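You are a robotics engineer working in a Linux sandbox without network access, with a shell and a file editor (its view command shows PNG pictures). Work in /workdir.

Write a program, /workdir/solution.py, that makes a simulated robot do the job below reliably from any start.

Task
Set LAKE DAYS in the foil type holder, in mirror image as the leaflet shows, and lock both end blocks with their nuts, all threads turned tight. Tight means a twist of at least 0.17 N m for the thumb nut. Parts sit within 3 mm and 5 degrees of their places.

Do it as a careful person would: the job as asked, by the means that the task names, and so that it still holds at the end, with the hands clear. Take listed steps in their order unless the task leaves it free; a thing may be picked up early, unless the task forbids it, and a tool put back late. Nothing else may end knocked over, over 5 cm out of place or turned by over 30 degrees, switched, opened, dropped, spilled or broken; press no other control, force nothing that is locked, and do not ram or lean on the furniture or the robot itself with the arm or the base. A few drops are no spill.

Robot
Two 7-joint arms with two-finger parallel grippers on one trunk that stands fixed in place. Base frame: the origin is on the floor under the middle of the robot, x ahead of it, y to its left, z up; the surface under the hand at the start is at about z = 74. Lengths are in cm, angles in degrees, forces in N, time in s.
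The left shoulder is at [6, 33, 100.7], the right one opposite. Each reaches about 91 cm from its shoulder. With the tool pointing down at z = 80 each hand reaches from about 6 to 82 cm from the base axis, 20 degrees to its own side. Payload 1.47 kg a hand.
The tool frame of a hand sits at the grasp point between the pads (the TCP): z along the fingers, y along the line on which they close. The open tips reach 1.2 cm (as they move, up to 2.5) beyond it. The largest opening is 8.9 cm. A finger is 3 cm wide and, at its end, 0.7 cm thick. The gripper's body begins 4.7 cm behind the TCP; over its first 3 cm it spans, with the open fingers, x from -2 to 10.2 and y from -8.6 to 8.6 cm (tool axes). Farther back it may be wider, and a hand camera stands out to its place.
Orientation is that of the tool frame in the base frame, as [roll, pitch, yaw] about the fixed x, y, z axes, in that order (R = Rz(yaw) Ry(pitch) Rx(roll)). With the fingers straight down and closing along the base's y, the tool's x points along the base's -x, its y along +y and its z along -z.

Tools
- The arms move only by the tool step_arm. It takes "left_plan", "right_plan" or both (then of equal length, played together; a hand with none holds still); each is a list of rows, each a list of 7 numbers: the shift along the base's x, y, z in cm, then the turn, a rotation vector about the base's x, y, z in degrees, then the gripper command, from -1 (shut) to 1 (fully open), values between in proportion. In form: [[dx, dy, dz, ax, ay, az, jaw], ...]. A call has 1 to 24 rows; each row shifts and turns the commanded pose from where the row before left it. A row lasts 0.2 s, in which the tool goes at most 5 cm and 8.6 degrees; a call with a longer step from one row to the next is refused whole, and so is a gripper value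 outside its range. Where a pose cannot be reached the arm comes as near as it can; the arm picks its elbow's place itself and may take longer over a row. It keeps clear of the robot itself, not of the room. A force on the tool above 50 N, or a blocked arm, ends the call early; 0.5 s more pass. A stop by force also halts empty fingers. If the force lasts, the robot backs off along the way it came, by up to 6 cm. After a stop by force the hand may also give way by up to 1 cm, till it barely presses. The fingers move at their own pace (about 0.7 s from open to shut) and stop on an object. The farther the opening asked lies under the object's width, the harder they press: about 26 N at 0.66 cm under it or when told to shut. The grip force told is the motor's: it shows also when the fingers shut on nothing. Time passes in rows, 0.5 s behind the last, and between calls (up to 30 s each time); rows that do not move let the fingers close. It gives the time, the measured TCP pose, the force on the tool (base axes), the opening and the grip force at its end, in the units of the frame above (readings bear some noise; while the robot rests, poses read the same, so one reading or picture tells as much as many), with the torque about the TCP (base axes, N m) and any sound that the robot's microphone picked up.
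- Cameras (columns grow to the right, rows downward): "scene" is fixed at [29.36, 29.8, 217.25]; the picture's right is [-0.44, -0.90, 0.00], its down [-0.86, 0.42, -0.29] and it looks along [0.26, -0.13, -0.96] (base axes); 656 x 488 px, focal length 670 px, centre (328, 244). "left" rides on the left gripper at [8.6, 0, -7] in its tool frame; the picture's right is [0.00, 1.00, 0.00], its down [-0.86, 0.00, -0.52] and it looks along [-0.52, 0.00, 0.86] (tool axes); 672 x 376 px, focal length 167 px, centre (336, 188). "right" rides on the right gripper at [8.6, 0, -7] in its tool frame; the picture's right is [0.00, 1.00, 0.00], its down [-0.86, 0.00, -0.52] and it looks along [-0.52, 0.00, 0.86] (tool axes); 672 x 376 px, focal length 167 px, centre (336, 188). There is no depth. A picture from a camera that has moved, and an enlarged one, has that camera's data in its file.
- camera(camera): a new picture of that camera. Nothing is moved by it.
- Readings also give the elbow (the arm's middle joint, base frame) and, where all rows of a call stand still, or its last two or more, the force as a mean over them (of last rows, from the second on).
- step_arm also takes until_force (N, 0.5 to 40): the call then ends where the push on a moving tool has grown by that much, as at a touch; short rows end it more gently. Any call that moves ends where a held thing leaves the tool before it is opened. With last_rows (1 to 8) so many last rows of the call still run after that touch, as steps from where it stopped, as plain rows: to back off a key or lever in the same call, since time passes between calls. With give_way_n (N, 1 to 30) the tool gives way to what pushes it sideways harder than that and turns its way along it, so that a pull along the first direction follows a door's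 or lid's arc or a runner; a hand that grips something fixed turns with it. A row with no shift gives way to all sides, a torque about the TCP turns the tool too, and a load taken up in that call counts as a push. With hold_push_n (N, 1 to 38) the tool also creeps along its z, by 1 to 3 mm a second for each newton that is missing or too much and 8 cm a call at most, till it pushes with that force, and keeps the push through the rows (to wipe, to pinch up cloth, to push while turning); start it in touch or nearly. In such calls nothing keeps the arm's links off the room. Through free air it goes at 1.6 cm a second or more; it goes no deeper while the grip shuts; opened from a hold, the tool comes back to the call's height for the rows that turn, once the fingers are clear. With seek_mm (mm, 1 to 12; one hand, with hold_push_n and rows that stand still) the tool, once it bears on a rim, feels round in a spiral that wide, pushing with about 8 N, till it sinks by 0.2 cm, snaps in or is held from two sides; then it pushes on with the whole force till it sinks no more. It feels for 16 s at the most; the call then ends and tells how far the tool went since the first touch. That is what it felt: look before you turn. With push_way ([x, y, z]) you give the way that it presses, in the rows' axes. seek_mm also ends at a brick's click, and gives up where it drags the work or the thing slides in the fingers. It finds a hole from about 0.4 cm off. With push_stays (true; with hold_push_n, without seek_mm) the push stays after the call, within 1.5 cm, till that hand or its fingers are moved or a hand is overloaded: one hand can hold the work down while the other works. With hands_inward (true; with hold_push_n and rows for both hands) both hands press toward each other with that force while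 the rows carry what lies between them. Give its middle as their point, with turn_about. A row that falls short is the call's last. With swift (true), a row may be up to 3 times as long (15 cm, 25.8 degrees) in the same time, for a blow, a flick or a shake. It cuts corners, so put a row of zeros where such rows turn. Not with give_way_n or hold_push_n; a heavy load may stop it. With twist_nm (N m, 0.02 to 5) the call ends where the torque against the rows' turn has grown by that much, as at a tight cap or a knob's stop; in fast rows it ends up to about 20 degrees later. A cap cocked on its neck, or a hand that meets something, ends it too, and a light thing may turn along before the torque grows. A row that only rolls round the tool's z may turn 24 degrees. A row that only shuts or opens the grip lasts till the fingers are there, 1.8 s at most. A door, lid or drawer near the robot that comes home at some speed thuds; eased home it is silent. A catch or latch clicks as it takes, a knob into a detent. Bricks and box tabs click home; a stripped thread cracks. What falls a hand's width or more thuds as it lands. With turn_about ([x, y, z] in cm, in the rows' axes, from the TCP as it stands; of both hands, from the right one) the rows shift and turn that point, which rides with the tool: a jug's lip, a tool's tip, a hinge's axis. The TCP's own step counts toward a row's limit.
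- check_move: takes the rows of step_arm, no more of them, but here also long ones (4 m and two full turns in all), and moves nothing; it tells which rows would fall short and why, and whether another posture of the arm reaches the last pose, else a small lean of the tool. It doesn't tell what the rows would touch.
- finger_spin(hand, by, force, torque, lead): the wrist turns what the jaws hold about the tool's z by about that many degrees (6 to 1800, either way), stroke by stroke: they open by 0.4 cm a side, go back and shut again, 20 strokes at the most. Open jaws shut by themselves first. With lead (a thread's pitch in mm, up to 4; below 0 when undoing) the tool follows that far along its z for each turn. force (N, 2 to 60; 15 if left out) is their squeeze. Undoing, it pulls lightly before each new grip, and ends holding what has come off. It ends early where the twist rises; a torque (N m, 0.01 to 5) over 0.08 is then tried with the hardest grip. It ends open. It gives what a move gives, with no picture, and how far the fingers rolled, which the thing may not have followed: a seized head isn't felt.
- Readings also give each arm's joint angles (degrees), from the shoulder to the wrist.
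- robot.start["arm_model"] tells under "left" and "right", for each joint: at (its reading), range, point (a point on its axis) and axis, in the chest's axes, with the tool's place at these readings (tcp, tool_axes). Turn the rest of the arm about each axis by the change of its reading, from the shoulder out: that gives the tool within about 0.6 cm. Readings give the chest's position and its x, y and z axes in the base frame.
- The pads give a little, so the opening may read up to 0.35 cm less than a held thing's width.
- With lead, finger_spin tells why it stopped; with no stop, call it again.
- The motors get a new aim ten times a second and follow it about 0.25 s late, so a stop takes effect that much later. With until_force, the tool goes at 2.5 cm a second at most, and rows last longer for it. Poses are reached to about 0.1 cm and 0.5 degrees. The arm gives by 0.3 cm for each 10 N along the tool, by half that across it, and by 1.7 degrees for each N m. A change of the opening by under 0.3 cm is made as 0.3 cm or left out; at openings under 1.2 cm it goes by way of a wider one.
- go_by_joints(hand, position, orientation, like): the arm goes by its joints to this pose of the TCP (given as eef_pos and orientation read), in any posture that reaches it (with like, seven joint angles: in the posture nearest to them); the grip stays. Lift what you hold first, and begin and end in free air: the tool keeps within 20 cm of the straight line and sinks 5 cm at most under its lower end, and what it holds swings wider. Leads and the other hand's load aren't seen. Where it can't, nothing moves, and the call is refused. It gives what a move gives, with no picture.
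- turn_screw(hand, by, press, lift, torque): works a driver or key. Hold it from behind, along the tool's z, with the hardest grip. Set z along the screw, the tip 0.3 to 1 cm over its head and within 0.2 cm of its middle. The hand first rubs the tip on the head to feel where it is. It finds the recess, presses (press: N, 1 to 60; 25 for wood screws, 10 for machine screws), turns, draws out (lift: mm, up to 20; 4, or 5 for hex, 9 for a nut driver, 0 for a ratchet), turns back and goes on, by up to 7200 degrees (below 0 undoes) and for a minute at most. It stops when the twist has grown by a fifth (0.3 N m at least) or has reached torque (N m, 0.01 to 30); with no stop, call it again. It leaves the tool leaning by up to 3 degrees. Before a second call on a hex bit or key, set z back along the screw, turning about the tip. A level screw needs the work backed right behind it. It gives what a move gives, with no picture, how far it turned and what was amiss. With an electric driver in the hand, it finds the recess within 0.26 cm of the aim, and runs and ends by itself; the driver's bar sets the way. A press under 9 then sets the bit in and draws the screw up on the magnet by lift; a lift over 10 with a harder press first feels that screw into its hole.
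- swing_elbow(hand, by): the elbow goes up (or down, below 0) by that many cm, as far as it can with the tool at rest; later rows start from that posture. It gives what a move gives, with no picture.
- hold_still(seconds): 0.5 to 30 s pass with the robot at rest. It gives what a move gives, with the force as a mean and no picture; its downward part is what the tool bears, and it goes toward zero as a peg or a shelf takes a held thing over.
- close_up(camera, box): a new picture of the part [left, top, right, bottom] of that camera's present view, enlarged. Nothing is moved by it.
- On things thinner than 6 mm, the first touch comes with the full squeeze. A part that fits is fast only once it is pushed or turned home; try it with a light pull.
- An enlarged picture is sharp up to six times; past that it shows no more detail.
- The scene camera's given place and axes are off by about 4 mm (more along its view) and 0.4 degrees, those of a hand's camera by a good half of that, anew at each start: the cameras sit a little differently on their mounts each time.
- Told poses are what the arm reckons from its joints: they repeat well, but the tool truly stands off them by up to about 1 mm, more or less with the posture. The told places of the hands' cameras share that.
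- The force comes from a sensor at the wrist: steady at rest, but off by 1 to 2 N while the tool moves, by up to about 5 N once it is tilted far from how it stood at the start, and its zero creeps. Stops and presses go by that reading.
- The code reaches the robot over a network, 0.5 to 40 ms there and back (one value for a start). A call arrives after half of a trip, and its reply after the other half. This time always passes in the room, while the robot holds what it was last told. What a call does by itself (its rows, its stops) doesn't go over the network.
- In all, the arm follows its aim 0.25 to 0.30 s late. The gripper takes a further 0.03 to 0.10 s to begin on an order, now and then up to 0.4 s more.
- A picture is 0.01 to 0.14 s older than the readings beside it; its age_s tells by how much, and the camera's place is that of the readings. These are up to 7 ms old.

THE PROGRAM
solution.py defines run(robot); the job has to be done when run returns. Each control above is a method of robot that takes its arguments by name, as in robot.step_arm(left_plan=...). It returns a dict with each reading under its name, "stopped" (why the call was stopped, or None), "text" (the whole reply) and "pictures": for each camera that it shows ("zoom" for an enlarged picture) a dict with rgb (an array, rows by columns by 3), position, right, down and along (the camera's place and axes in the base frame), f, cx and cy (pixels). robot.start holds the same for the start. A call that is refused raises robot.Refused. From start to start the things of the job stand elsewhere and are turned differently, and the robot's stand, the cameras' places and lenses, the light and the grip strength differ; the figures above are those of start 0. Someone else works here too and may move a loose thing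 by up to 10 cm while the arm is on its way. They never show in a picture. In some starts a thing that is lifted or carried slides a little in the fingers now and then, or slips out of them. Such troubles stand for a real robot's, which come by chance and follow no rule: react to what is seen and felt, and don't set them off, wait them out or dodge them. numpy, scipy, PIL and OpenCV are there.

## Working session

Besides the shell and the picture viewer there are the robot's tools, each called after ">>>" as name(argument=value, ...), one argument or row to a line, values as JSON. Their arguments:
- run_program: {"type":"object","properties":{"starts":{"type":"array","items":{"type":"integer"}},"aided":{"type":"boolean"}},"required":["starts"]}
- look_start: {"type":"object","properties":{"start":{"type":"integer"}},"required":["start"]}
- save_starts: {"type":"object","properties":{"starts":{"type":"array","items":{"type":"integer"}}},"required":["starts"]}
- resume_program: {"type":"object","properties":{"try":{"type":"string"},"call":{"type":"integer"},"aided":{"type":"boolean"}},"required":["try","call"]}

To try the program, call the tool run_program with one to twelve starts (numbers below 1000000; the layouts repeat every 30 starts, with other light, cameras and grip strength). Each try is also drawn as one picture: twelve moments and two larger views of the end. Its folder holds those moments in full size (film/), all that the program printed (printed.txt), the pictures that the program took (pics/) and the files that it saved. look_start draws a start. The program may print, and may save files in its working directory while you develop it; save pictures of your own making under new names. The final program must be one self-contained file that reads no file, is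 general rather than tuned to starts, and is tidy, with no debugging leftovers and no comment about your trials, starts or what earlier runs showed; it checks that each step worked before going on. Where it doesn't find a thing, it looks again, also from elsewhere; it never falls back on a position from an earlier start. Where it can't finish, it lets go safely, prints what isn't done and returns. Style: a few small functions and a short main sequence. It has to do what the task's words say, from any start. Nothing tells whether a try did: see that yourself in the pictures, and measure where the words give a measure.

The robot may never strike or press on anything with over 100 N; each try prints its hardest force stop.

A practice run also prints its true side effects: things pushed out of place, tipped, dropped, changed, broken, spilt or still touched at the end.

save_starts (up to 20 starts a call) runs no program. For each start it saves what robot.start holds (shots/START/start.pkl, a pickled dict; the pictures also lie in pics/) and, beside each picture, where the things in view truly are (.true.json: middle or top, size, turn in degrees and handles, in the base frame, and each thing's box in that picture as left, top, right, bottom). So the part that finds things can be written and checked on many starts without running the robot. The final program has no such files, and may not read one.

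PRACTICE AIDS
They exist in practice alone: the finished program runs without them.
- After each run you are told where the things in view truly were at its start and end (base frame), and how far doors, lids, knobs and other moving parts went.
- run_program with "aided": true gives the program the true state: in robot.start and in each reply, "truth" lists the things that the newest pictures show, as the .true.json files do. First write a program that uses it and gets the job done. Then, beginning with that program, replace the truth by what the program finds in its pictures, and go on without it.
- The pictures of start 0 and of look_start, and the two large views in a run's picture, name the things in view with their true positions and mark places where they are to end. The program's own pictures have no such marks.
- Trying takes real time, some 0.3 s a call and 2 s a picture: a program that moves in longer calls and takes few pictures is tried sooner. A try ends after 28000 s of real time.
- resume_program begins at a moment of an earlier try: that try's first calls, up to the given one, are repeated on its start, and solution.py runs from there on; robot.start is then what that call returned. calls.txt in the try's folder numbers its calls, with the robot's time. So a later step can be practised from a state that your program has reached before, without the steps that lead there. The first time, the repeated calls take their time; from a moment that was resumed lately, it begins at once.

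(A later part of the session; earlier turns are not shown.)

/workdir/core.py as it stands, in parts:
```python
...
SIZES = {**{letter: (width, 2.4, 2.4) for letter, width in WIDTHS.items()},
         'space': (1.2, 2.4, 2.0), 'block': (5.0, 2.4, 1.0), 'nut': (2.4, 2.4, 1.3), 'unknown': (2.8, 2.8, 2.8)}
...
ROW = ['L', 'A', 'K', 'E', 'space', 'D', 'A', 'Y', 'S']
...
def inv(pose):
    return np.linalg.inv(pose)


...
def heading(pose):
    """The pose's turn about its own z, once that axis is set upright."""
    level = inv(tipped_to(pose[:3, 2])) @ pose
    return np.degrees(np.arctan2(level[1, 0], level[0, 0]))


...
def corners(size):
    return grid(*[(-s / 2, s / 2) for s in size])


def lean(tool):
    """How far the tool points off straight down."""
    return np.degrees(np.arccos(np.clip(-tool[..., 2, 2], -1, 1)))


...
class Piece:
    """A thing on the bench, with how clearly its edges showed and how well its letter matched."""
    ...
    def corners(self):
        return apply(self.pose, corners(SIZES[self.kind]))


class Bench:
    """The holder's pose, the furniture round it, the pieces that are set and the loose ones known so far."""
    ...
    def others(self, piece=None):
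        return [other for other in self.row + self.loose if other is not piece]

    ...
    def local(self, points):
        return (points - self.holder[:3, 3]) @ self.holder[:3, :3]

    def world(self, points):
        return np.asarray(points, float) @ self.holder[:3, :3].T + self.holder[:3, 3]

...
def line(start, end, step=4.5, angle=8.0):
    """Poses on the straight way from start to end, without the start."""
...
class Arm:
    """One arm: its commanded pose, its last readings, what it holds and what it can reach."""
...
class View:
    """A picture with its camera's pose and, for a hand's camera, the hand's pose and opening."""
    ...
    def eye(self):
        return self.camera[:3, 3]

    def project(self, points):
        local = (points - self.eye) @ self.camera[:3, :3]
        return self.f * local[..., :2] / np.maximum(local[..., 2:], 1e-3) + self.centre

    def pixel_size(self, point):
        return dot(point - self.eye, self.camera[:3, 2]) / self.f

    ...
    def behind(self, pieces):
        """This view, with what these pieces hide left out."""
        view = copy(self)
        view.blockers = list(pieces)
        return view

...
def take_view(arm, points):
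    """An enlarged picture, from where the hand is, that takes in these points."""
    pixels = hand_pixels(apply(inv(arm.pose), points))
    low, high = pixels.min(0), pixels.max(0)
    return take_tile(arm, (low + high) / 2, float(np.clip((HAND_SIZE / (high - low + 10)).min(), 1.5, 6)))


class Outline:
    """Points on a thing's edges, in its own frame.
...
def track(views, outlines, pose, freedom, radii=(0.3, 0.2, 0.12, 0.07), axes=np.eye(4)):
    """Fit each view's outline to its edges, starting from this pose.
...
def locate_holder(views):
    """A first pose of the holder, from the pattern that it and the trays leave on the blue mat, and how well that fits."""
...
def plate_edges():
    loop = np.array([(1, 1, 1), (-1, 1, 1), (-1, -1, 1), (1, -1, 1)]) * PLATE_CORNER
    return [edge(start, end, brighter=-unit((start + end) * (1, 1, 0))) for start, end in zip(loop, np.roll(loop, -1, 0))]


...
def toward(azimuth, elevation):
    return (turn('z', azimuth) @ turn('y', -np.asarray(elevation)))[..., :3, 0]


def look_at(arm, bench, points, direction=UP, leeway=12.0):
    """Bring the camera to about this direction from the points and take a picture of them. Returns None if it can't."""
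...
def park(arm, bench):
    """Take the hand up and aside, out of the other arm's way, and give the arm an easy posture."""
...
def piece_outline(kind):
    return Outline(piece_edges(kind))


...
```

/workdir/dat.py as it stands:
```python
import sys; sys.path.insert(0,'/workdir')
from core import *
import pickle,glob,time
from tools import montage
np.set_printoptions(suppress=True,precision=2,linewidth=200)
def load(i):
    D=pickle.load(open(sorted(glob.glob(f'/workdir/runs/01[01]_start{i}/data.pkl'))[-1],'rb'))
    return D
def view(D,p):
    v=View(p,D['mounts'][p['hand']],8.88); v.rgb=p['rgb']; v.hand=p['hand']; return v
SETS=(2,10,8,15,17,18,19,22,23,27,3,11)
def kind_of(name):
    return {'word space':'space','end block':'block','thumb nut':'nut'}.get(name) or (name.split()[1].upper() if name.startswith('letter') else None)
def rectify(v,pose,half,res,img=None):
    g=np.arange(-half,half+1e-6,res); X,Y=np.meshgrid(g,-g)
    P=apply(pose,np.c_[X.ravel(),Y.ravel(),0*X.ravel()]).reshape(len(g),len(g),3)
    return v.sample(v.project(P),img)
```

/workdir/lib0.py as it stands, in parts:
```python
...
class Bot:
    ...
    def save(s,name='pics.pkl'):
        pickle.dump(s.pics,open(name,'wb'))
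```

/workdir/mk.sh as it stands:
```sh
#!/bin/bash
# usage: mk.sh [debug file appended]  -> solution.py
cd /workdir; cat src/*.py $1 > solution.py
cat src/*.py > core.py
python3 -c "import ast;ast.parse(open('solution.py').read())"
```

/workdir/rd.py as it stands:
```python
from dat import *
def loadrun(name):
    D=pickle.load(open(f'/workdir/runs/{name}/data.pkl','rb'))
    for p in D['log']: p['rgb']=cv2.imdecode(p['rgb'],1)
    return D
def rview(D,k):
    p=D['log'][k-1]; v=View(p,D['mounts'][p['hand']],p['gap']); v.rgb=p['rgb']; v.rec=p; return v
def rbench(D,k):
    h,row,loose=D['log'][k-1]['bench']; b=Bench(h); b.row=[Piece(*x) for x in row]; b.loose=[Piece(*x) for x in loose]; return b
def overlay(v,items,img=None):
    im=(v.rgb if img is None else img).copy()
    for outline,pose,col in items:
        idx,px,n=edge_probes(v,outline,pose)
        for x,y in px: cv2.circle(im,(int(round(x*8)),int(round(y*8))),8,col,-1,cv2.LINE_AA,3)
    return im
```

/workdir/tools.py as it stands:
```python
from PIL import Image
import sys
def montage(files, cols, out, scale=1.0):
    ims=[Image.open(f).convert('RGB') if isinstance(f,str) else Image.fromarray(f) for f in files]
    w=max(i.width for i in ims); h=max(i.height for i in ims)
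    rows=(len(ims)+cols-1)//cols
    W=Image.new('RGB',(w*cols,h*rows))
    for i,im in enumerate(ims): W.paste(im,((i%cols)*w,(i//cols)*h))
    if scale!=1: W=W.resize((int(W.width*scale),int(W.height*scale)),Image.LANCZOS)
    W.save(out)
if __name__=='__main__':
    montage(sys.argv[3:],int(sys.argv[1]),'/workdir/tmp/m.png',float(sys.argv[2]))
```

View /workdir/tmp/m.png

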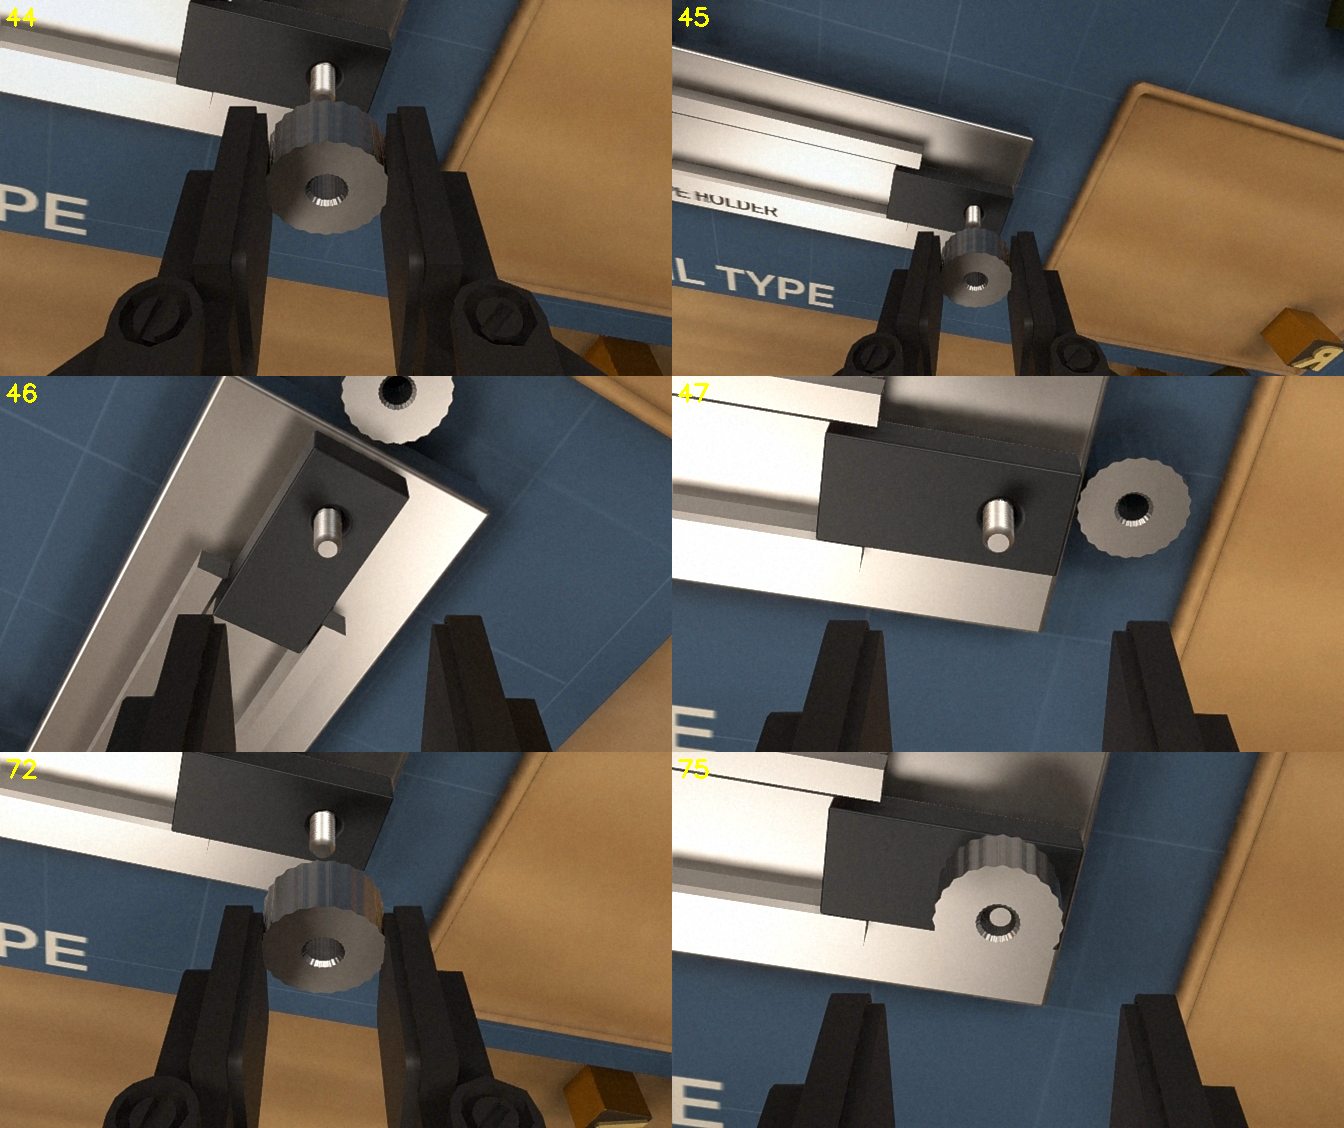

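```bash
cd /workdir && grep -h -A3 "hold nut" runs/014_start*/log.txt | grep "lower\|seek\|hold" | cut -c1-130 | sed 's/^\[[^]]*\] *//' | paste - - | head -40; cp solution.py tmp/sol014.py; cat > solution.py <<'EOF'
def run(robot):
    r = robot.camera(camera='scene')
    for t in r['truth']:
        if 'nut' in t['name'] or 'block' in t['name']: print(t)
EOF
```

```text
hold nut [-0.   -0.02 -0.16] -0.57 far -0.12 aside 0.11 0.66 0.0 2.33	holder [ 0.17 -0.08] 0.14 0.68
lower [-0.08  0.11  0.06] [-0.8  2.6  1.1] 2.28 True	hold nut [ 0.01 -0.01 -0.06] 0.77 far -0.05 aside 0.03 0.67 0.0 2.28
lower [ 0.03 -0.04  0.03] [0.5 0.4 1. ] 2.28 True	hold nut [ 0.04 -0.02 -0.07] -0.76 far -0.08 aside 0.03 0.76 0.0 2.28
holder [ 0.03 -0.01] -0.24 0.69	lower [-0.05 -0.05  0.02] [-0.1  0.   0.7] 2.28 True
hold nut [ 0.04  0.01 -0.01] -0.39 far -0.04 aside 0.02 0.69 0.0 2.27	holder [ 0.14 -0.03] 0.04 0.68
lower [ 0.01  0.04 -0.05] [-0.6  0.   1.1] 2.27 True	hold nut [-0.07  0.01 -0.02] 0.65 far 0.03 aside 0.07 0.9 0.0 2.4
lower [-0.01  0.03 -0.12] [-0.4 -0.5  0.2] 2.4 True	hold nut [ 0.01 -0.    0.04] -0.6 far 0.02 aside 0.03 0.78 0.0 2.37
holder [ 0.1  -0.13] 0.04 0.65	lower [-0.05 -0.06 -0.01] [-0.3 -2.  -0.4] 2.27 True
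hold nut [ 0.09  0.04 -0.03] -0.9 far -0.09 aside 0.06 0.69 0.0 2.28	holder [ 0.07 -0.02] 0.1 0.63
lower [0.01 0.03 0.31] [-0.5  0.8  0.3] 2.28 True	hold nut [ 0.01 -0.01 -0.02] -0.03 far -0.02 aside 0.01 0.62 0.0 2.27
holder [0.02 0.02] 0.07 0.66	lower [-0.03 -0.01  0.03] [0.6 0.5 0.7] 2.27 True
hold nut [-0.   -0.05  0.02] -0.29 far 0.02 aside 0.05 0.72 0.0 2.4	holder [0.05 0.01] -0.0 0.71
lower [ 0.01 -0.03 -0.  ] [0.2 0.5 0.1] 2.4 True	hold nut [ 0.06 -0.01 -0.03] -0.29 far -0.06 aside 0.02 0.7 0.0 2.32
holder [-0.04  0.03] -0.03 0.77	lower [-0.05  0.04 -0.03] [0.5 0.5 0.4] 2.27 True
hold nut [ 0.05  0.02 -0.08] -0.45 far -0.09 aside 0.03 0.67 0.0 2.28	holder [ 0.02 -0.03] 0.04 0.69
lower [-0.07 -0.01 -0.06] [ 0.  -0.3 -0.2] 2.28 True	hold nut [0.06 0.05 0.01] 0.01 far -0.04 aside 0.07 0.65 0.0 2.28
holder [ 0.09 -0.16] -0.04 0.71	lower [ 0.01  0.05 -0.07] [-0.3  1.4  0.8] 2.28 True
hold nut [-0.05 -0.04  0.01] 0.68 far 0.04 aside 0.05 0.74 0.0 2.39	lower [ 0.05 -0.03 -0.08] [0.5 0.1 0.8] 2.39 True
hold nut [ 0.02 -0.04  0.02] -0.25 far 0.0 aside 0.05 0.72 0.0 2.39	holder [-0.04  0.02] 0.0 0.71
lower [-0.01  0.02 -0.01] [0.3 0.4 0. ] 2.39 True	hold nut [ 0.04 -0.05  0.  ] -0.07 far -0.03 aside 0.06 0.75 0.0 2.29
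holder [-0.02 -0.05] 0.05 0.71	lower [ 0.01 -0.05 -0.02] [ 0.9 -0.8  0.1] 2.29 True
hold nut [ 0.02 -0.02 -0.04] -0.34 far -0.04 aside 0.02 0.71 0.0 2.4	holder [-0.05 -0.05] 0.19 0.71
lower [0.07 0.03 0.33] [-0.4 -0.3 -0.3] 2.4 True	seek [ 0.22 -0.02 -0.99] [ 7.4 10.1  5.6] None
hold nut [-0.05  0.   -0.05] -0.12 far -0.01 aside 0.07 0.7 0.0 2.4	holder [-0.02 -0.04] 0.22 0.7
lower [ 0.    0.05 -0.59] [ 0.  -0.6  1.2] 2.4 False	hold nut [ 0.09 -0.   -0.03] -0.45 far -0.08 aside 0.05 0.69 0.0 2.37
holder [ 0.11 -0.04] 0.02 0.7	lower [-0.07  0.04 -0.04] [-0.6  1.1  0.3] 2.37 True
hold nut [ 0.07 -0.02  0.12] -0.01 far 0.03 aside 0.13 0.66 0.0 2.41	lower [ 0.01 -0.01 -0.05] [ 1.1 -2.  -1. ] 2.41 True
hold nut [ 0.02 -0.05  0.08] -0.97 far 0.05 aside 0.08 0.78 0.0 2.37	holder [ 0.12 -0.08] 0.25 0.7
lower [ 0.02  0.03 -0.07] [ 1.4  0.6 -0.5] 2.37 True	hold nut [-0.02 -0.05 -0.03] -0.37 far -0.01 aside 0.06 0.76 0.0 2.4
holder [-0.04 -0.07] -0.07 0.71	lower [-0.02  0.06  0.03] [ 0.1  0.5 -0.1] 2.4 True
hold nut [-0.   -0.03  0.04] -0.56 far 0.03 aside 0.04 0.79 0.0 2.35	holder [0.07 0.01] 0.03 0.7
lower [0.04 0.02 0.  ] [0.3 0.7 0.4] 2.35 True	hold nut [0.06 0.02 0.02] -0.87 far -0.02 aside 0.06 0.67 0.0 2.41
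holder [ 0.07 -0.12] 0.02 0.76	lower [0.02 0.02 0.01] [-0.9 -0.1  0.5] 2.41 True
hold nut [ 0.03 -0.01  0.03] -0.62 far 0.0 aside 0.05 0.8 0.0 2.41	holder [ 0.01 -0.07] 0.03 0.64
lower [-0.01 -0.06 -0.03] [-0.1 -0.8 -1.1] 2.41 True	
```

>>> resume_program(
  try="014_start22",
  call=118,
  aided=true,
)

```text
start 22: the program ran to its end; ended at 262 s after 1 calls; force stops 0; side effects: none; picture: runs/015_start22/film.png
truly, at the start (base frame, cm): letter l type middle [55.5, 7.7, 76.8], turned -4.0 degrees; letter a type middle [46.5, -41.0, 75.2], turned -1.0 degrees; letter k type middle [47.3, 22.2, 75.7], turned -64.0 degrees; letter e type middle [49.9, -45.0, 76.4], turned -114.0 degrees; word space middle [73.4, -30.2, 76.2], turned 171.0 degrees; letter d type middle [77.7, 10.4, 76.4], turned 122.0 degrees; letter a type middle [53.7, 31.3, 76.4], turned 137.0 degrees; letter y type middle [71.7, -35.8, 76.4], turned 117.0 degrees; letter s type middle [60.8, -53.6, 76.4], turned -164.0 degrees; end block middle [72.5, -43.4, 76.5], turned -90.0 degrees; end block middle [72.5, 22.6, 76.5], turned -90.0 degrees; thumb nut middle [71.7, -52.7, 75.8], turned -16.0 degrees; thumb nut middle [49.2, 1.3, 75.8], turned 152.0 degrees; letter n type middle [55.8, 16.0, 76.8], turned -90.0 degrees; letter f type middle [62.2, 10.2, 76.8], turned -90.0 degrees; type holder middle [65.2, -11.5, 77.0], turned -90.0 degrees
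truly, at the end (base frame, cm): letter l type middle [55.5, 7.7, 76.8], turned -4.0 degrees; letter a type middle [46.5, -41.0, 75.2], turned -1.0 degrees; letter k type middle [47.3, 22.2, 75.7], turned -64.0 degrees; letter e type middle [49.9, -45.0, 76.4], turned -114.0 degrees; word space middle [73.4, -30.2, 76.2], turned 171.0 degrees; letter d type middle [77.7, 10.4, 76.4], turned 122.0 degrees; letter a type middle [53.7, 31.3, 76.4], turned 137.0 degrees; letter y type middle [71.7, -35.8, 76.4], turned 117.0 degrees; letter s type middle [60.8, -53.6, 76.4], turned -164.0 degrees; end block middle [60.0, -22.9, 77.3], turned -90.0 degrees; end block middle [72.5, 22.6, 76.5], turned -90.0 degrees; thumb nut middle [60.0, -26.9, 75.8], turned -39.0 degrees; thumb nut middle [49.2, 1.3, 75.8], turned 152.0 degrees; letter n type middle [55.8, 16.0, 76.8], turned -90.0 degrees; letter f type middle [62.2, 10.2, 76.8], turned -90.0 degrees; type holder middle [65.2, -11.5, 77.0], turned -90.0 degrees
{'name': 'end block', 'centre': [60.0, -22.9, 77.3], 'size': [5.0, 2.4, 1.0], 'yaw': -90.0, 'tilt': 0, 'foot_top_z': [76.8, 77.8]}
{'name': 'end block', 'centre': [72.5, 22.6, 76.5], 'size': [5.0, 2.4, 1.0], 'yaw': -90.0, 'tilt': 0, 'foot_top_z': [76.0, 77.0]}
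{'name': 'thumb nut', 'centre': [60.0, -26.9, 75.8], 'size': [2.4, 2.3, 1.3], 'yaw': -39.0, 'tilt': 180, 'foot_top_z': [75.2, 76.5]}
{'name': 'thumb nut', 'centre': [49.2, 1.3, 75.8], 'size': [2.4, 2.3, 1.3], 'yaw': 152.0, 'tilt': 0, 'foot_top_z': [75.2, 76.5]}
```

```bash
cd /workdir && cat > tmp/t_x.py <<'EOF'
import sys; sys.path.insert(0,'/workdir')
from rd import *
D=loadrun('014_start22'); ims=[]
for k,c in ((43,None),(44,None),(71,None),(72,None),(47,(60.0,-26.9,75.85)),(75,(60,-23.9,78.45))):
    v=rview(D,k); p=v.rec; b=rbench(D,k)
    if c is None:
        c=(p['tool']@p['held'][1])[:3,3] if p['held'] else min((q.place for q in b.loose if q.kind=='nut'),key=lambda x:np.linalg.norm(x-p['tool'][:3,3]))
    x,y=v.project(np.array(c)+[0,0,.4]).astype(int); r=int(1.5/v.pixel_size(np.array(c)))
    im=cv2.copyMakeBorder(v.rgb,200,200,200,200,0)[y+200-r:y+200+r,x+200-r:x+200+r]
    ims.append(cv2.resize(im,(420,420),interpolation=cv2.INTER_CUBIC))
montage(ims,3,'tmp/m.png')
EOF
python3 tmp/t_x.py; grep "MOVE nut\|inspect" runs/014_start10/log.txt | cut -c1-170; grep -n "STATE" runs/014_start22/log.txt
```

```text
[72s c47 p26]   inspect [32.   12.31 -0.5 ] 2 ('block', np.float64(0.71), 0.0, array([-0.,  0.,  1.]))
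[85s c52 p28]   inspect [-34.81  12.31  -0.5 ] 2 ('block', np.float64(0.72), 0.0, array([-0.,  0.,  1.]))
[98s c57 p30]   inspect [ 11.62 -13.26  -1.7 ] 2 ('A', np.float64(0.75), np.float64(0.94), array([ 1., -0., -0.]))
[107s c61 p32]   inspect [17.15 -9.53 -0.5 ] 2 ('Y', np.float64(0.74), np.float64(0.98), array([ 0., -0.,  1.]))
[112s c65 p34]   inspect [12.72 -6.61 -0.5 ] 2 ('space', np.float64(0.7), 0.0, array([0., 0., 1.]))
[119s c69 p36]   inspect [ 1.08 -9.75 -0.5 ] 2 ('nut', np.float64(0.79), 0.0, array([0., 0., 1.]))
[131s c74 p38]   inspect [-15.81 -12.7   -1.7 ] 2 ('nut', np.float64(0.67), 0.0, array([-1., -0.,  0.]))
[139s c78 p40]   inspect [-23.5   11.68  -0.5 ] 2 ('D', np.float64(0.71), np.float64(0.98), array([ 0., -0.,  1.]))
[144s c82 p42]   inspect [-11.96  -7.18  -0.5 ] 2 ('L', np.float64(0.76), np.float64(0.98), array([ 0., -0.,  1.]))
[149s c86 p44]   inspect [-21.59   2.15  -0.1 ] 2 ('F', np.float64(0.8), np.float64(0.97), array([-0.,  0.,  1.]))
[176s c101 p48] MOVE nut right True [ 1.06 -9.69 -0.95] 0.0 0.0 176.1
[424s c160 p66]   inspect [-13.32 -21.16  -1.57] 2 ('A', np.float64(0.75), np.float64(0.97), array([-0.,  0.,  1.]))
[773s c376 p145] MOVE nut right False [-15.82 -12.99  -1.72] 37.69 30.0 746.0
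[816s c393 p149]   inspect [ -1.34 -18.11  -1.86] 2 ('nut', np.float64(0.73), 0.0, array([-0.,  0.,  1.]))
[816s c393 p149] MOVE nut left True [ -1.42 -18.16  -2.15] 0.0 0.0 816.4
9:[174s c76 p38] STATE 0
18:[204s c91 p42] STATE 1
27:[241s c104 p45] STATE 2
32:[300s c149 p70] STATE 3
40:[322s c161 p73] STATE 4
49:[581s c210 p98] STATE 5
58:[845s c260 p123] STATE 6
```

View /workdir/tmp/m.png

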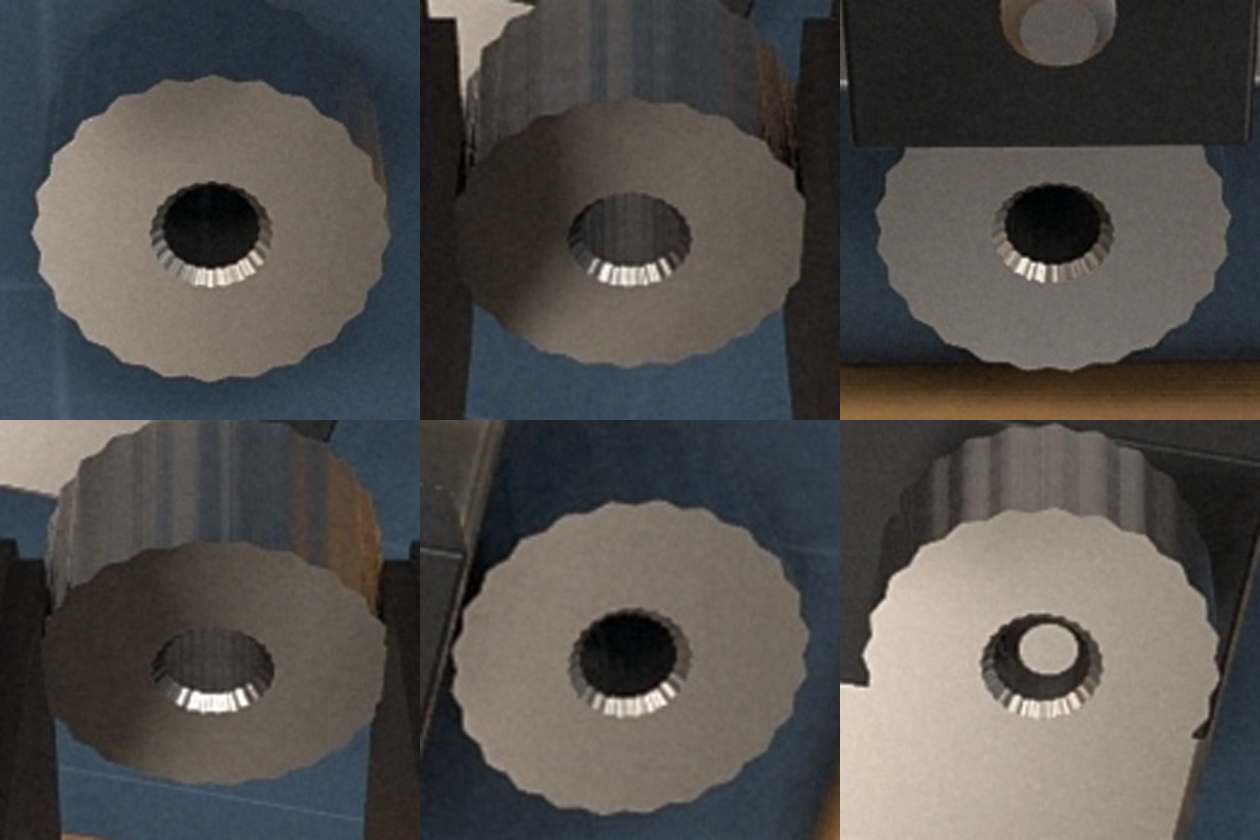

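```bash
cd /workdir && ls runs | head -30; for d in runs/00[1-9]*; do echo $d $(ls $d/pics | wc -l); done; ls tmp/*.png | head -30; grep -h "seek" runs/014_*/log.txt
```

```text
003_start0
004_start1
005_start1
006_start1
007_start1
008_start1
009_start8
010_start10
010_start2
011_start11
011_start15
011_start17
011_start18
011_start19
011_start22
011_start23
011_start27
011_start3
011_start8
012_start10
012_start11
012_start17
012_start5
013_start10
013_start11
013_start5
014_start0
014_start10
014_start11
014_start15
runs/003_start0 24
runs/004_start1 26
runs/005_start1 74
runs/006_start1 126
runs/007_start1 32
runs/008_start1 16
runs/009_start8 12
tmp/m.png
tmp/m1.png
[229s c113 p50]   seek [-0.06  0.02  0.11] [0.2 1.1 1.1] stopped in row 2 (right hand): it sank and bears again, or is held from two sides; the commanded pose is now the measured one
[342s c169 p78]   seek [-0.02  0.07 -0.12] [-0.1  0.8  0.7] stopped in row 2 (right hand): it sank and bears again, or is held from two sides; the commanded pose is now the measured one
[151s c79 p37]   seek [ 0.13  0.06 -0.09] [-0.1  0.4  0.8] stopped in row 2 (right hand): it sank and bears again, or is held from two sides; the commanded pose is now the measured one
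[191s c93 p43]   seek [-0.02  0.   -0.01] [-3.1  2.1  8.2] None
[238s c102 p45]   seek [ 0.22 -0.02 -0.99] [ 7.4 10.1  5.6] None
[727s c340 p132]   seek [-0.06 -0.01 -0.13] [-3.9  1.5 12.2] None
```

```bash
cd /workdir && grep -h -B4 "seek" runs/014_*/log.txt | grep "hold \|lower\|seek" | cut -c1-110; ls runs/003_start0/pics/*.png | xargs -n1 basename | tr '\n' ' '; python3 tools.py 4 0.45 runs/003_start0/pics/*.png
```

```text
[219s c109 p49]   hold block [-0.02 -0.06  0.02] -2.54 far 0.02 aside 0.06 0.76 0.0 2.4
[222s c112 p50]   lower [-0.04 -0.09  2.2 ] [ 0.2 -0.6  0.4] 2.4 True
[229s c113 p50]   seek [-0.06  0.02  0.11] [0.2 1.1 1.1] stopped in row 2 (right hand): it sank and bears agai
[333s c165 p77]   hold nut [ 0.09  0.04 -0.03] -0.9 far -0.09 aside 0.06 0.69 0.0 2.28
[336s c168 p78]   lower [0.01 0.03 0.31] [-0.5  0.8  0.3] 2.28 True
[342s c169 p78]   seek [-0.02  0.07 -0.12] [-0.1  0.8  0.7] stopped in row 2 (right hand): it sank and bears a
[140s c75 p36]   hold block [-0.1  -0.    0.17] 0.07 far 0.2 aside 0.04 0.76 0.0 2.4
[142s c78 p37]   lower [0.07 0.03 1.97] [-0.1  0.8 -1.4] 2.4 True
[151s c79 p37]   seek [ 0.13  0.06 -0.09] [-0.1  0.4  0.8] stopped in row 2 (right hand): it sank and bears ag
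[170s c89 p42]   hold block [-0.06  0.05  0.14] -0.17 far 0.14 aside 0.07 0.81 0.0 2.39
[174s c92 p43]   lower [-0.02  0.    0.68] [-0.9 -0.4  0.2] 2.39 True
[191s c93 p43]   seek [-0.02  0.   -0.01] [-3.1  2.1  8.2] None
[217s c98 p44]   hold nut [ 0.02 -0.02 -0.04] -0.34 far -0.04 aside 0.02 0.71 0.0 2.4
[220s c101 p45]   lower [0.07 0.03 0.33] [-0.4 -0.3 -0.3] 2.4 True
[238s c102 p45]   seek [ 0.22 -0.02 -0.99] [ 7.4 10.1  5.6] None
[706s c336 p131]   hold block [-0.18 -0.03  0.05] 0.01 far 0.15 aside 0.1 0.75 0.0 2.41
[708s c339 p132]   lower [-0.03 -0.08  2.11] [ 0.4 -0.3 -0.8] 2.41 True
[727s c340 p132]   seek [-0.06 -0.01 -0.13] [-3.9  1.5 12.2] None
000_left.png 000_right.png 000_scene.png 001_zoom.png 002_zoom.png 003_zoom.png 004_zoom.png 005_zoom.png 006_zoom.png 007_zoom.png 008_zoom.png 009_left.png 
```

View /workdir/tmp/m.png

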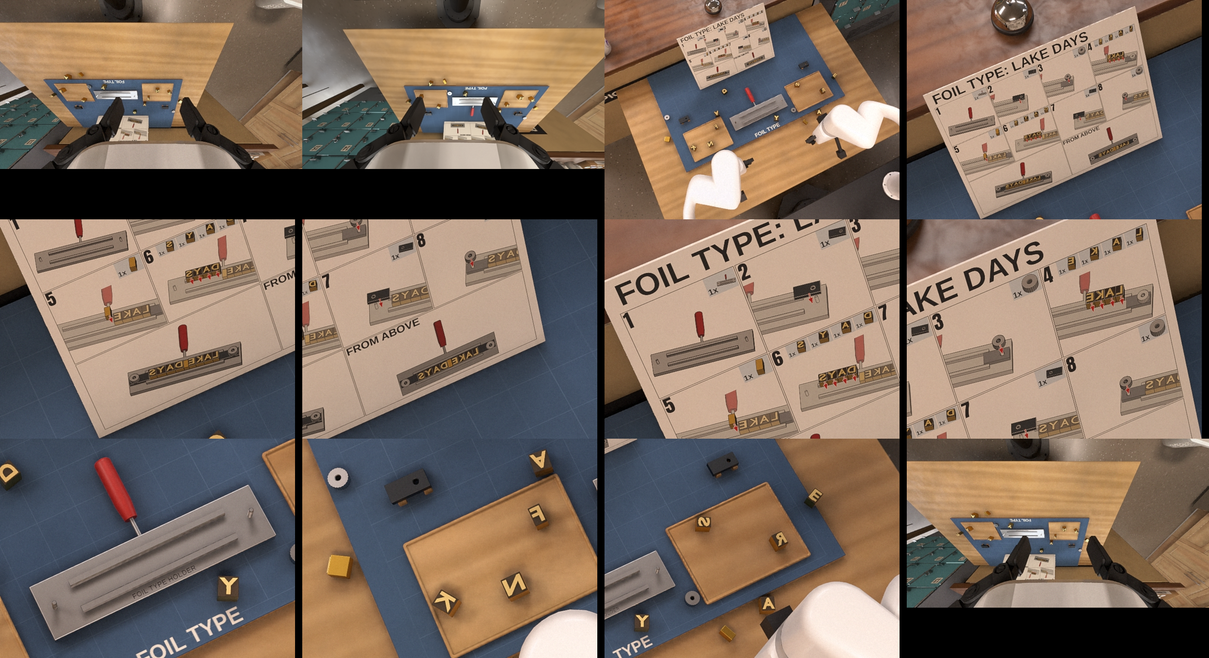

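```bash
cd /workdir && cat > tmp/leaf.py <<'EOF'

def run(robot):
    import pickle
    arms = [Arm(robot, side) for side in ('left', 'right')]
    pictures = robot.start['pictures']
    rough, _ = locate_holder([View(pictures['scene'])] + [View(pictures[arm.side], np.eye(4), arm.gap) for arm in arms])
    bench = Bench(rough)
    for arm in arms: park(arm, bench)
    arm = arms[1]
    for x in (10.5, -10.5):
        c = bench.world((x, 25.5, 1.6))
        v = look_at(arm, bench, c + corners((1, 15, 1)), toward(180, 40), 16)
        print(v is not None)
        if v is not None:
            for dx in (-4.5, 0, 4.5):
                take_view(arm, bench.world((x + dx, 25.3, 1.3)) + corners((1, 3, 1)))
EOF
./mk.sh tmp/leaf.py
```

```text
(no output)
```

>>> run_program(
  starts=[5],
)

```text
start 5: the program ran to its end; ended at 20 s after 14 calls; force stops 0; side effects: none; picture: runs/016_start5/film.png
truly, at the start (base frame, cm): letter l type middle [56.3, 27.2, 76.8], turned 61.0 degrees; letter a type middle [74.7, -31.6, 76.4], turned -75.0 degrees; letter k type middle [50.6, 32.7, 76.4], turned 68.0 degrees; letter e type middle [50.6, -16.4, 76.4], turned -123.0 degrees; word space middle [58.8, -26.8, 76.6], turned -21.0 degrees; letter d type middle [51.9, 1.0, 76.4], turned 43.0 degrees; letter a type middle [45.9, 6.2, 75.2], turned 128.0 degrees; letter y type middle [59.9, -45.7, 76.4], turned -107.0 degrees; letter s type middle [47.2, -35.9, 75.2], turned 135.0 degrees; end block middle [72.5, -38.4, 76.5], turned -90.0 degrees; end block middle [72.5, 27.6, 76.5], turned -90.0 degrees; thumb nut middle [54.4, -45.3, 75.8], turned -21.0 degrees; thumb nut middle [77.3, -1.0, 75.8], turned 83.0 degrees; type holder middle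 [65.2, -6.5, 77.0], turned -90.0 degrees; letter r type middle [55.8, -39.8, 76.8], turned -90.0 degrees; letter n type middle [55.8, 21.0, 76.8], turned -90.0 degrees
truly, at the end (base frame, cm): letter l type middle [56.3, 27.2, 76.8], turned 61.0 degrees; letter a type middle [74.7, -31.6, 76.4], turned -75.0 degrees; letter k type middle [50.6, 32.7, 76.4], turned 68.0 degrees; letter e type middle [50.6, -16.4, 76.4], turned -123.0 degrees; word space middle [58.8, -26.8, 76.6], turned -21.0 degrees; letter d type middle [51.9, 1.0, 76.4], turned 43.0 degrees; letter a type middle [45.9, 6.2, 75.2], turned 128.0 degrees; letter y type middle [59.9, -45.7, 76.4], turned -107.0 degrees; letter s type middle [47.2, -35.9, 75.2], turned 135.0 degrees; end block middle [72.5, -38.4, 76.5], turned -90.0 degrees; end block middle [72.5, 27.6, 76.5], turned -90.0 degrees; thumb nut middle [54.4, -45.3, 75.8], turned -21.0 degrees; thumb nut middle [77.3, -1.0, 75.8], turned 83.0 degrees; blue job board middle [75.5, -6.5, 75.0], turned -90.0 degrees; type holder middle [65.2, -6.5, 77.0], turned -90.0 degrees; foil type leaflet middle [93.2, -6.5, 88.5], turned -90.0 degrees
True
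True
```

```bash
cd /workdir && ./mk.sh tmp/dbg.py; python3 tools.py 2 1 runs/016_start5/pics/00[1-4]_zoom.png
```

```text
Traceback (most recent call last):
  File "/workdir/tools.py", line 12, in <module>
    montage(sys.argv[3:],int(sys.argv[1]),'/workdir/tmp/m.png',float(sys.argv[2]))
    ~~~~~~~^^^^^^^^^^^^^^^^^^^^^^^^^^^^^^^^^^^^^^^^^^^^^^^^^^^^^^^^^^^^^^^^^^^^^^^
  File "/workdir/tools.py", line 4, in montage
    ims=[Image.open(f).convert('RGB') if isinstance(f,str) else Image.fromarray(f) for f in files]
         ~~~~~~~~~~^^^
FileNotFoundError: [Errno 2] No such file or directory: 'runs/016_start5/pics/00[1-4]_zoom.png'
```

View /workdir/tmp/m.png

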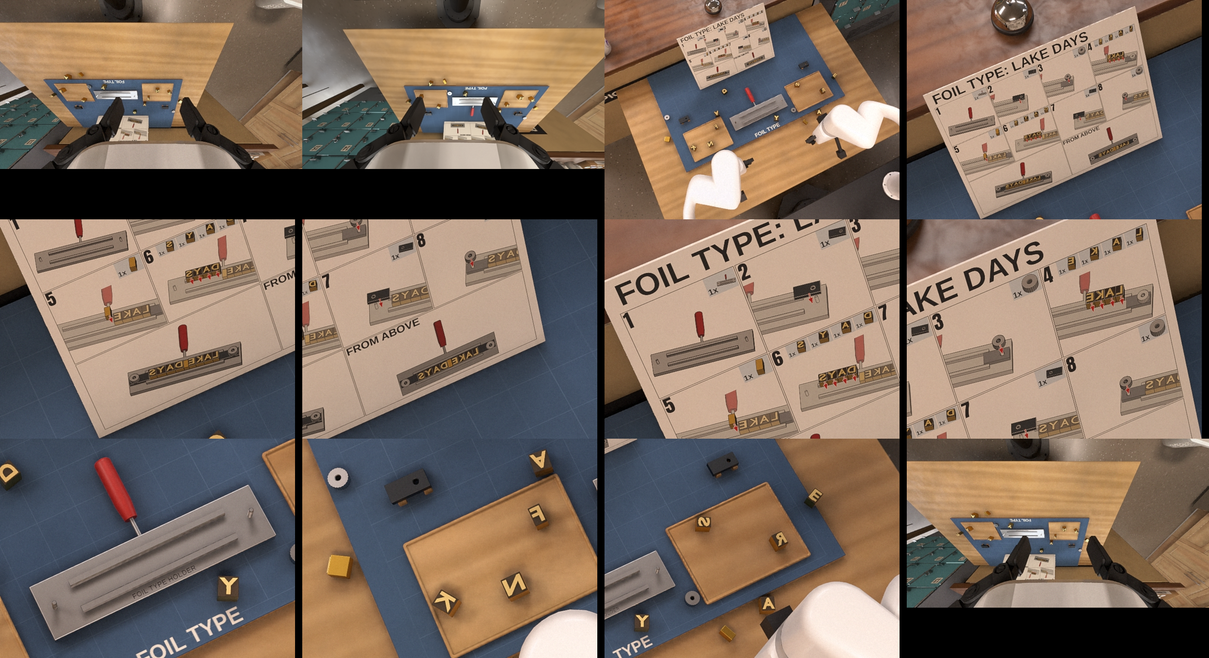

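```bash
cd /workdir && ls runs/016_start5/pics/*zoom.png; python3 tools.py 2 1 $(ls runs/016_start5/pics/*zoom.png | head -4) && cp tmp/m.png tmp/leaf.png
```

```text
runs/016_start5/pics/009_zoom.png
runs/016_start5/pics/010_zoom.png
runs/016_start5/pics/011_zoom.png
runs/016_start5/pics/012_zoom.png
runs/016_start5/pics/014_zoom.png
runs/016_start5/pics/015_zoom.png
runs/016_start5/pics/016_zoom.png
runs/016_start5/pics/017_zoom.png
```

View /workdir/tmp/leaf.png

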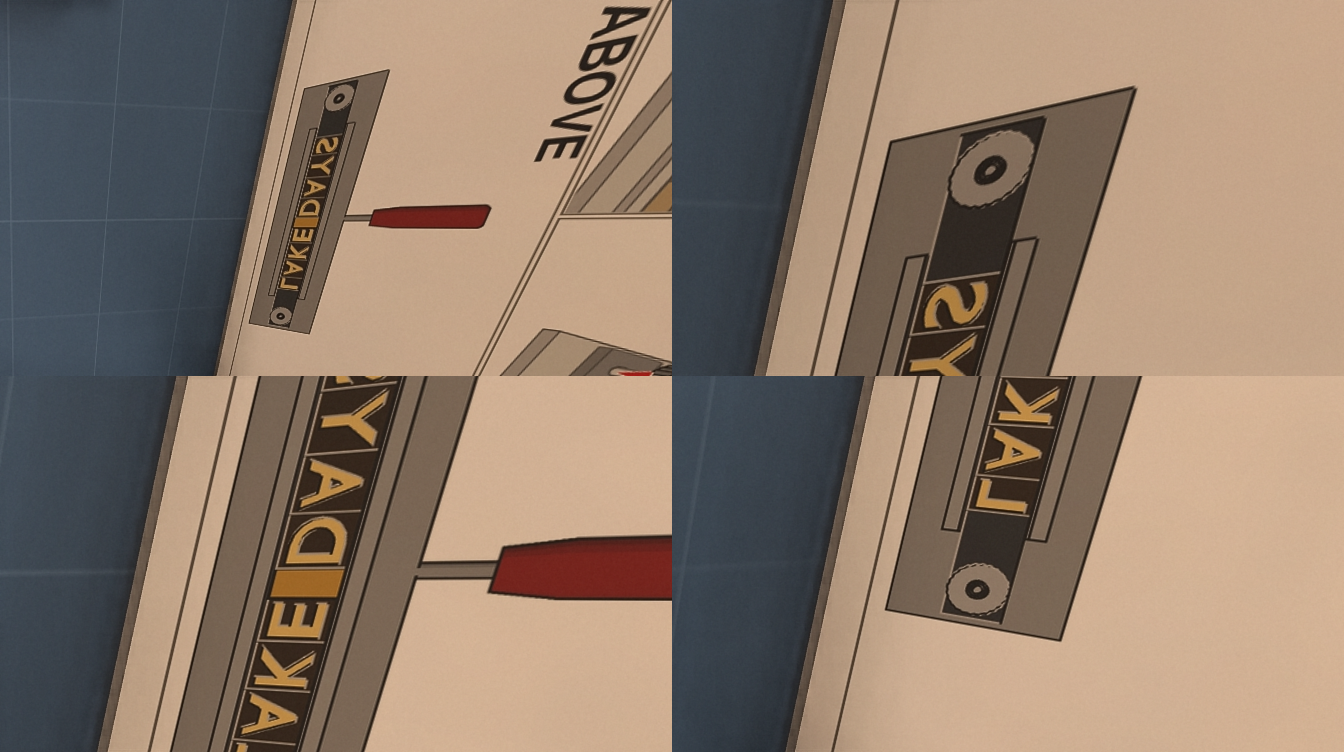

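```bash
cd /workdir && cat > tmp/t_x.py <<'EOF'
import sys; sys.path.insert(0,'/workdir')
from rd import *
import json
from PIL import Image
ims=[]
V=[]
for n in ('009','010','011','012'):
    j=json.load(open(f'runs/016_start5/pics/{n}_zoom.json')); j['rgb']=np.array(Image.open(f'runs/016_start5/pics/{n}_zoom.png').convert('RGB'))
    if n=='009': print({k:v for k,v in j.items() if k!='rgb'})
    V.append(j)
def K(j): return np.array([[j['f'],0,j['cx']-.5],[0,j['f'],j['cy']-.5],[0,0,1]])
# plate corners: left end from 010, right end from 012, in normalised coordinates
pts=[(1,(890-672,142)),(1,(1135-672,87.5)),(3,(1061-672,640.5-376)),(3,(886.5-672,609-376))]
P=np.array([(np.linalg.inv(K(V[i]))@[x,y,1])[:2] for i,(x,y) in pts],np.float32)
S=44
Q=np.array([(-14.15,-3.5),(-14.15,3.5),(14.15,3.5),(14.15,-3.5)])*(S,-S)+(15*S,4*S)
H=cv2.getPerspectiveTransform(P,Q.astype(np.float32))
out=cv2.warpPerspective(V[0]['rgb'],H@np.linalg.inv(K(V[0])),(30*S,8*S),flags=cv2.INTER_CUBIC)
for j in V[1:]:
    w=cv2.warpPerspective(j['rgb'],H@np.linalg.inv(K(j)),(30*S,8*S),flags=cv2.INTER_CUBIC)
    m=cv2.erode(cv2.warpPerspective(np.ones((376,672),np.uint8),H@np.linalg.inv(K(j)),(30*S,8*S)),np.ones((7,7)))>0
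    out[m]=w[m]
prof=out[int(4*S-1.15*S):int(4*S-1.02*S)].mean((0,2))
from scipy.signal import find_peaks
pk=find_peaks(prof,prominence=10)[0]; print(np.round((pk-15*S)/S,2))
for gap,r,row,col in ((0.04,8.885,5.4,(0,255,0)),(0,8.925,5.9,(255,0,0))):
    b=[]
    for k in ROW: b.append(r+gap/2); r-=SIZES[k][0]+gap
    b.append(r+gap/2); print(np.round(b[::-1],2))
    for x in b: cv2.line(out,(int(round((x+15)*S)),int(row*S)),(int(round((x+15)*S)),int((row+.5)*S)),col,1)
Image.fromarray(out).save('tmp/leaf.png')
EOF
python3 tmp/t_x.py
```

```text
{'position': [67.44, -16.46, 93.37], 'right': [0.9823, -0.0175, 0.1865], 'down': [-0.082, -0.9354, 0.3438], 'along': [0.1684, -0.353, -0.9203], 'f': 347.1, 'cx': 15.0, 'cy': 353.1, 'age_s': 0.078}
[-13.95 -12.8  -12.57 -12.23 -11.93  -8.84  -7.    -4.61  -2.34  -0.14   0.     2.84   4.91   7.2    8.82  12.11  12.32  12.66  12.89  14.05  14.27]
[-8.91 -7.02 -4.63 -2.34 -0.15  1.09  2.88  4.97  7.26  8.9 ]
[-8.52 -6.67 -4.32 -2.07  0.08  1.28  3.03  5.08  7.33  8.93]
```

View /workdir/tmp/leaf.png

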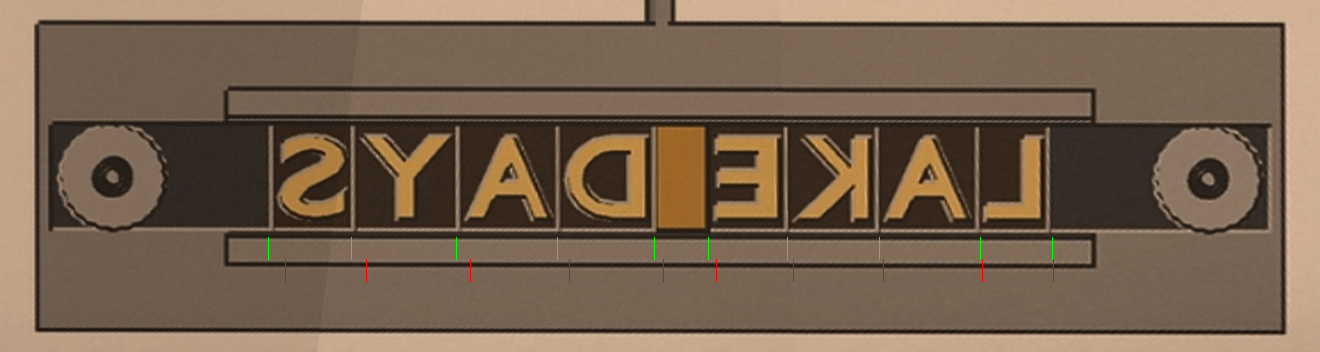

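```bash
cd /workdir; cat > tmp/t_x.py <<'EOF'
import sys; sys.path.insert(0,'/workdir')
from rd import *
ims=[]
for run,k in (('014_start11',162),('014_start0',80),('014_start10',96)):
    D=loadrun(run); v=rview(D,k); b=rbench(D,k)
    h=track([v.behind(b.others())], [Outline(plate_edges(), 0.25)], b.holder, (0.3, 0.3, 0.3, 0, 0, 0.5))
    print(run,k,v.rec['hand'],b.local(v.eye),b.local(h[:3,3]),heading(inv(b.holder)@h), lean(v.rec['tool']))
    ims.append(overlay(v,[(Outline(plate_edges(),.4),h,(0,255,0)),(Outline(plate_edges(),.4),b.holder,(255,0,0))]))
for run,k in (('014_start2',118),('014_start8',83),('014_start5',83)):
    D=loadrun(run); v=rview(D,k); b=rbench(D,k); p=v.rec
    print(run,k,p['hand'],b.local(v.eye))
    v=v.behind(b.others()+[Piece(p['held'][0],p['tool']@p['held'][1])])
    ims.append(overlay(v,[(piece_outline(b.row[-1].kind),b.row[-1].pose,(255,0,0)),(Outline(plate_edges(),.4),b.holder,(255,0,0))]))
montage([ims[i] for i in (0,3,1,4,2,5)],2,'tmp/m.png')
EOF
python3 tmp/t_x.py
```

```text
014_start11 162 right [-3.15 -0.07 23.08] [0.11 0.06 0.24] 0.15941616915048987 14.900327967866097
014_start0 80 right [-2.11  2.21 23.4 ] [0.1  0.09 0.23] 0.030566587935291063 15.001302674898986
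014_start10 96 left [ 0.2  -0.23 17.59] [ 0.13 -0.15 -0.07] 0.026737482653564636 15.468849934205302
014_start2 118 left [-5.93 -0.03 10.76]
014_start8 83 left [-10.74   0.    10.63]
014_start5 83 left [ 6.45 -0.14 10.79]
```

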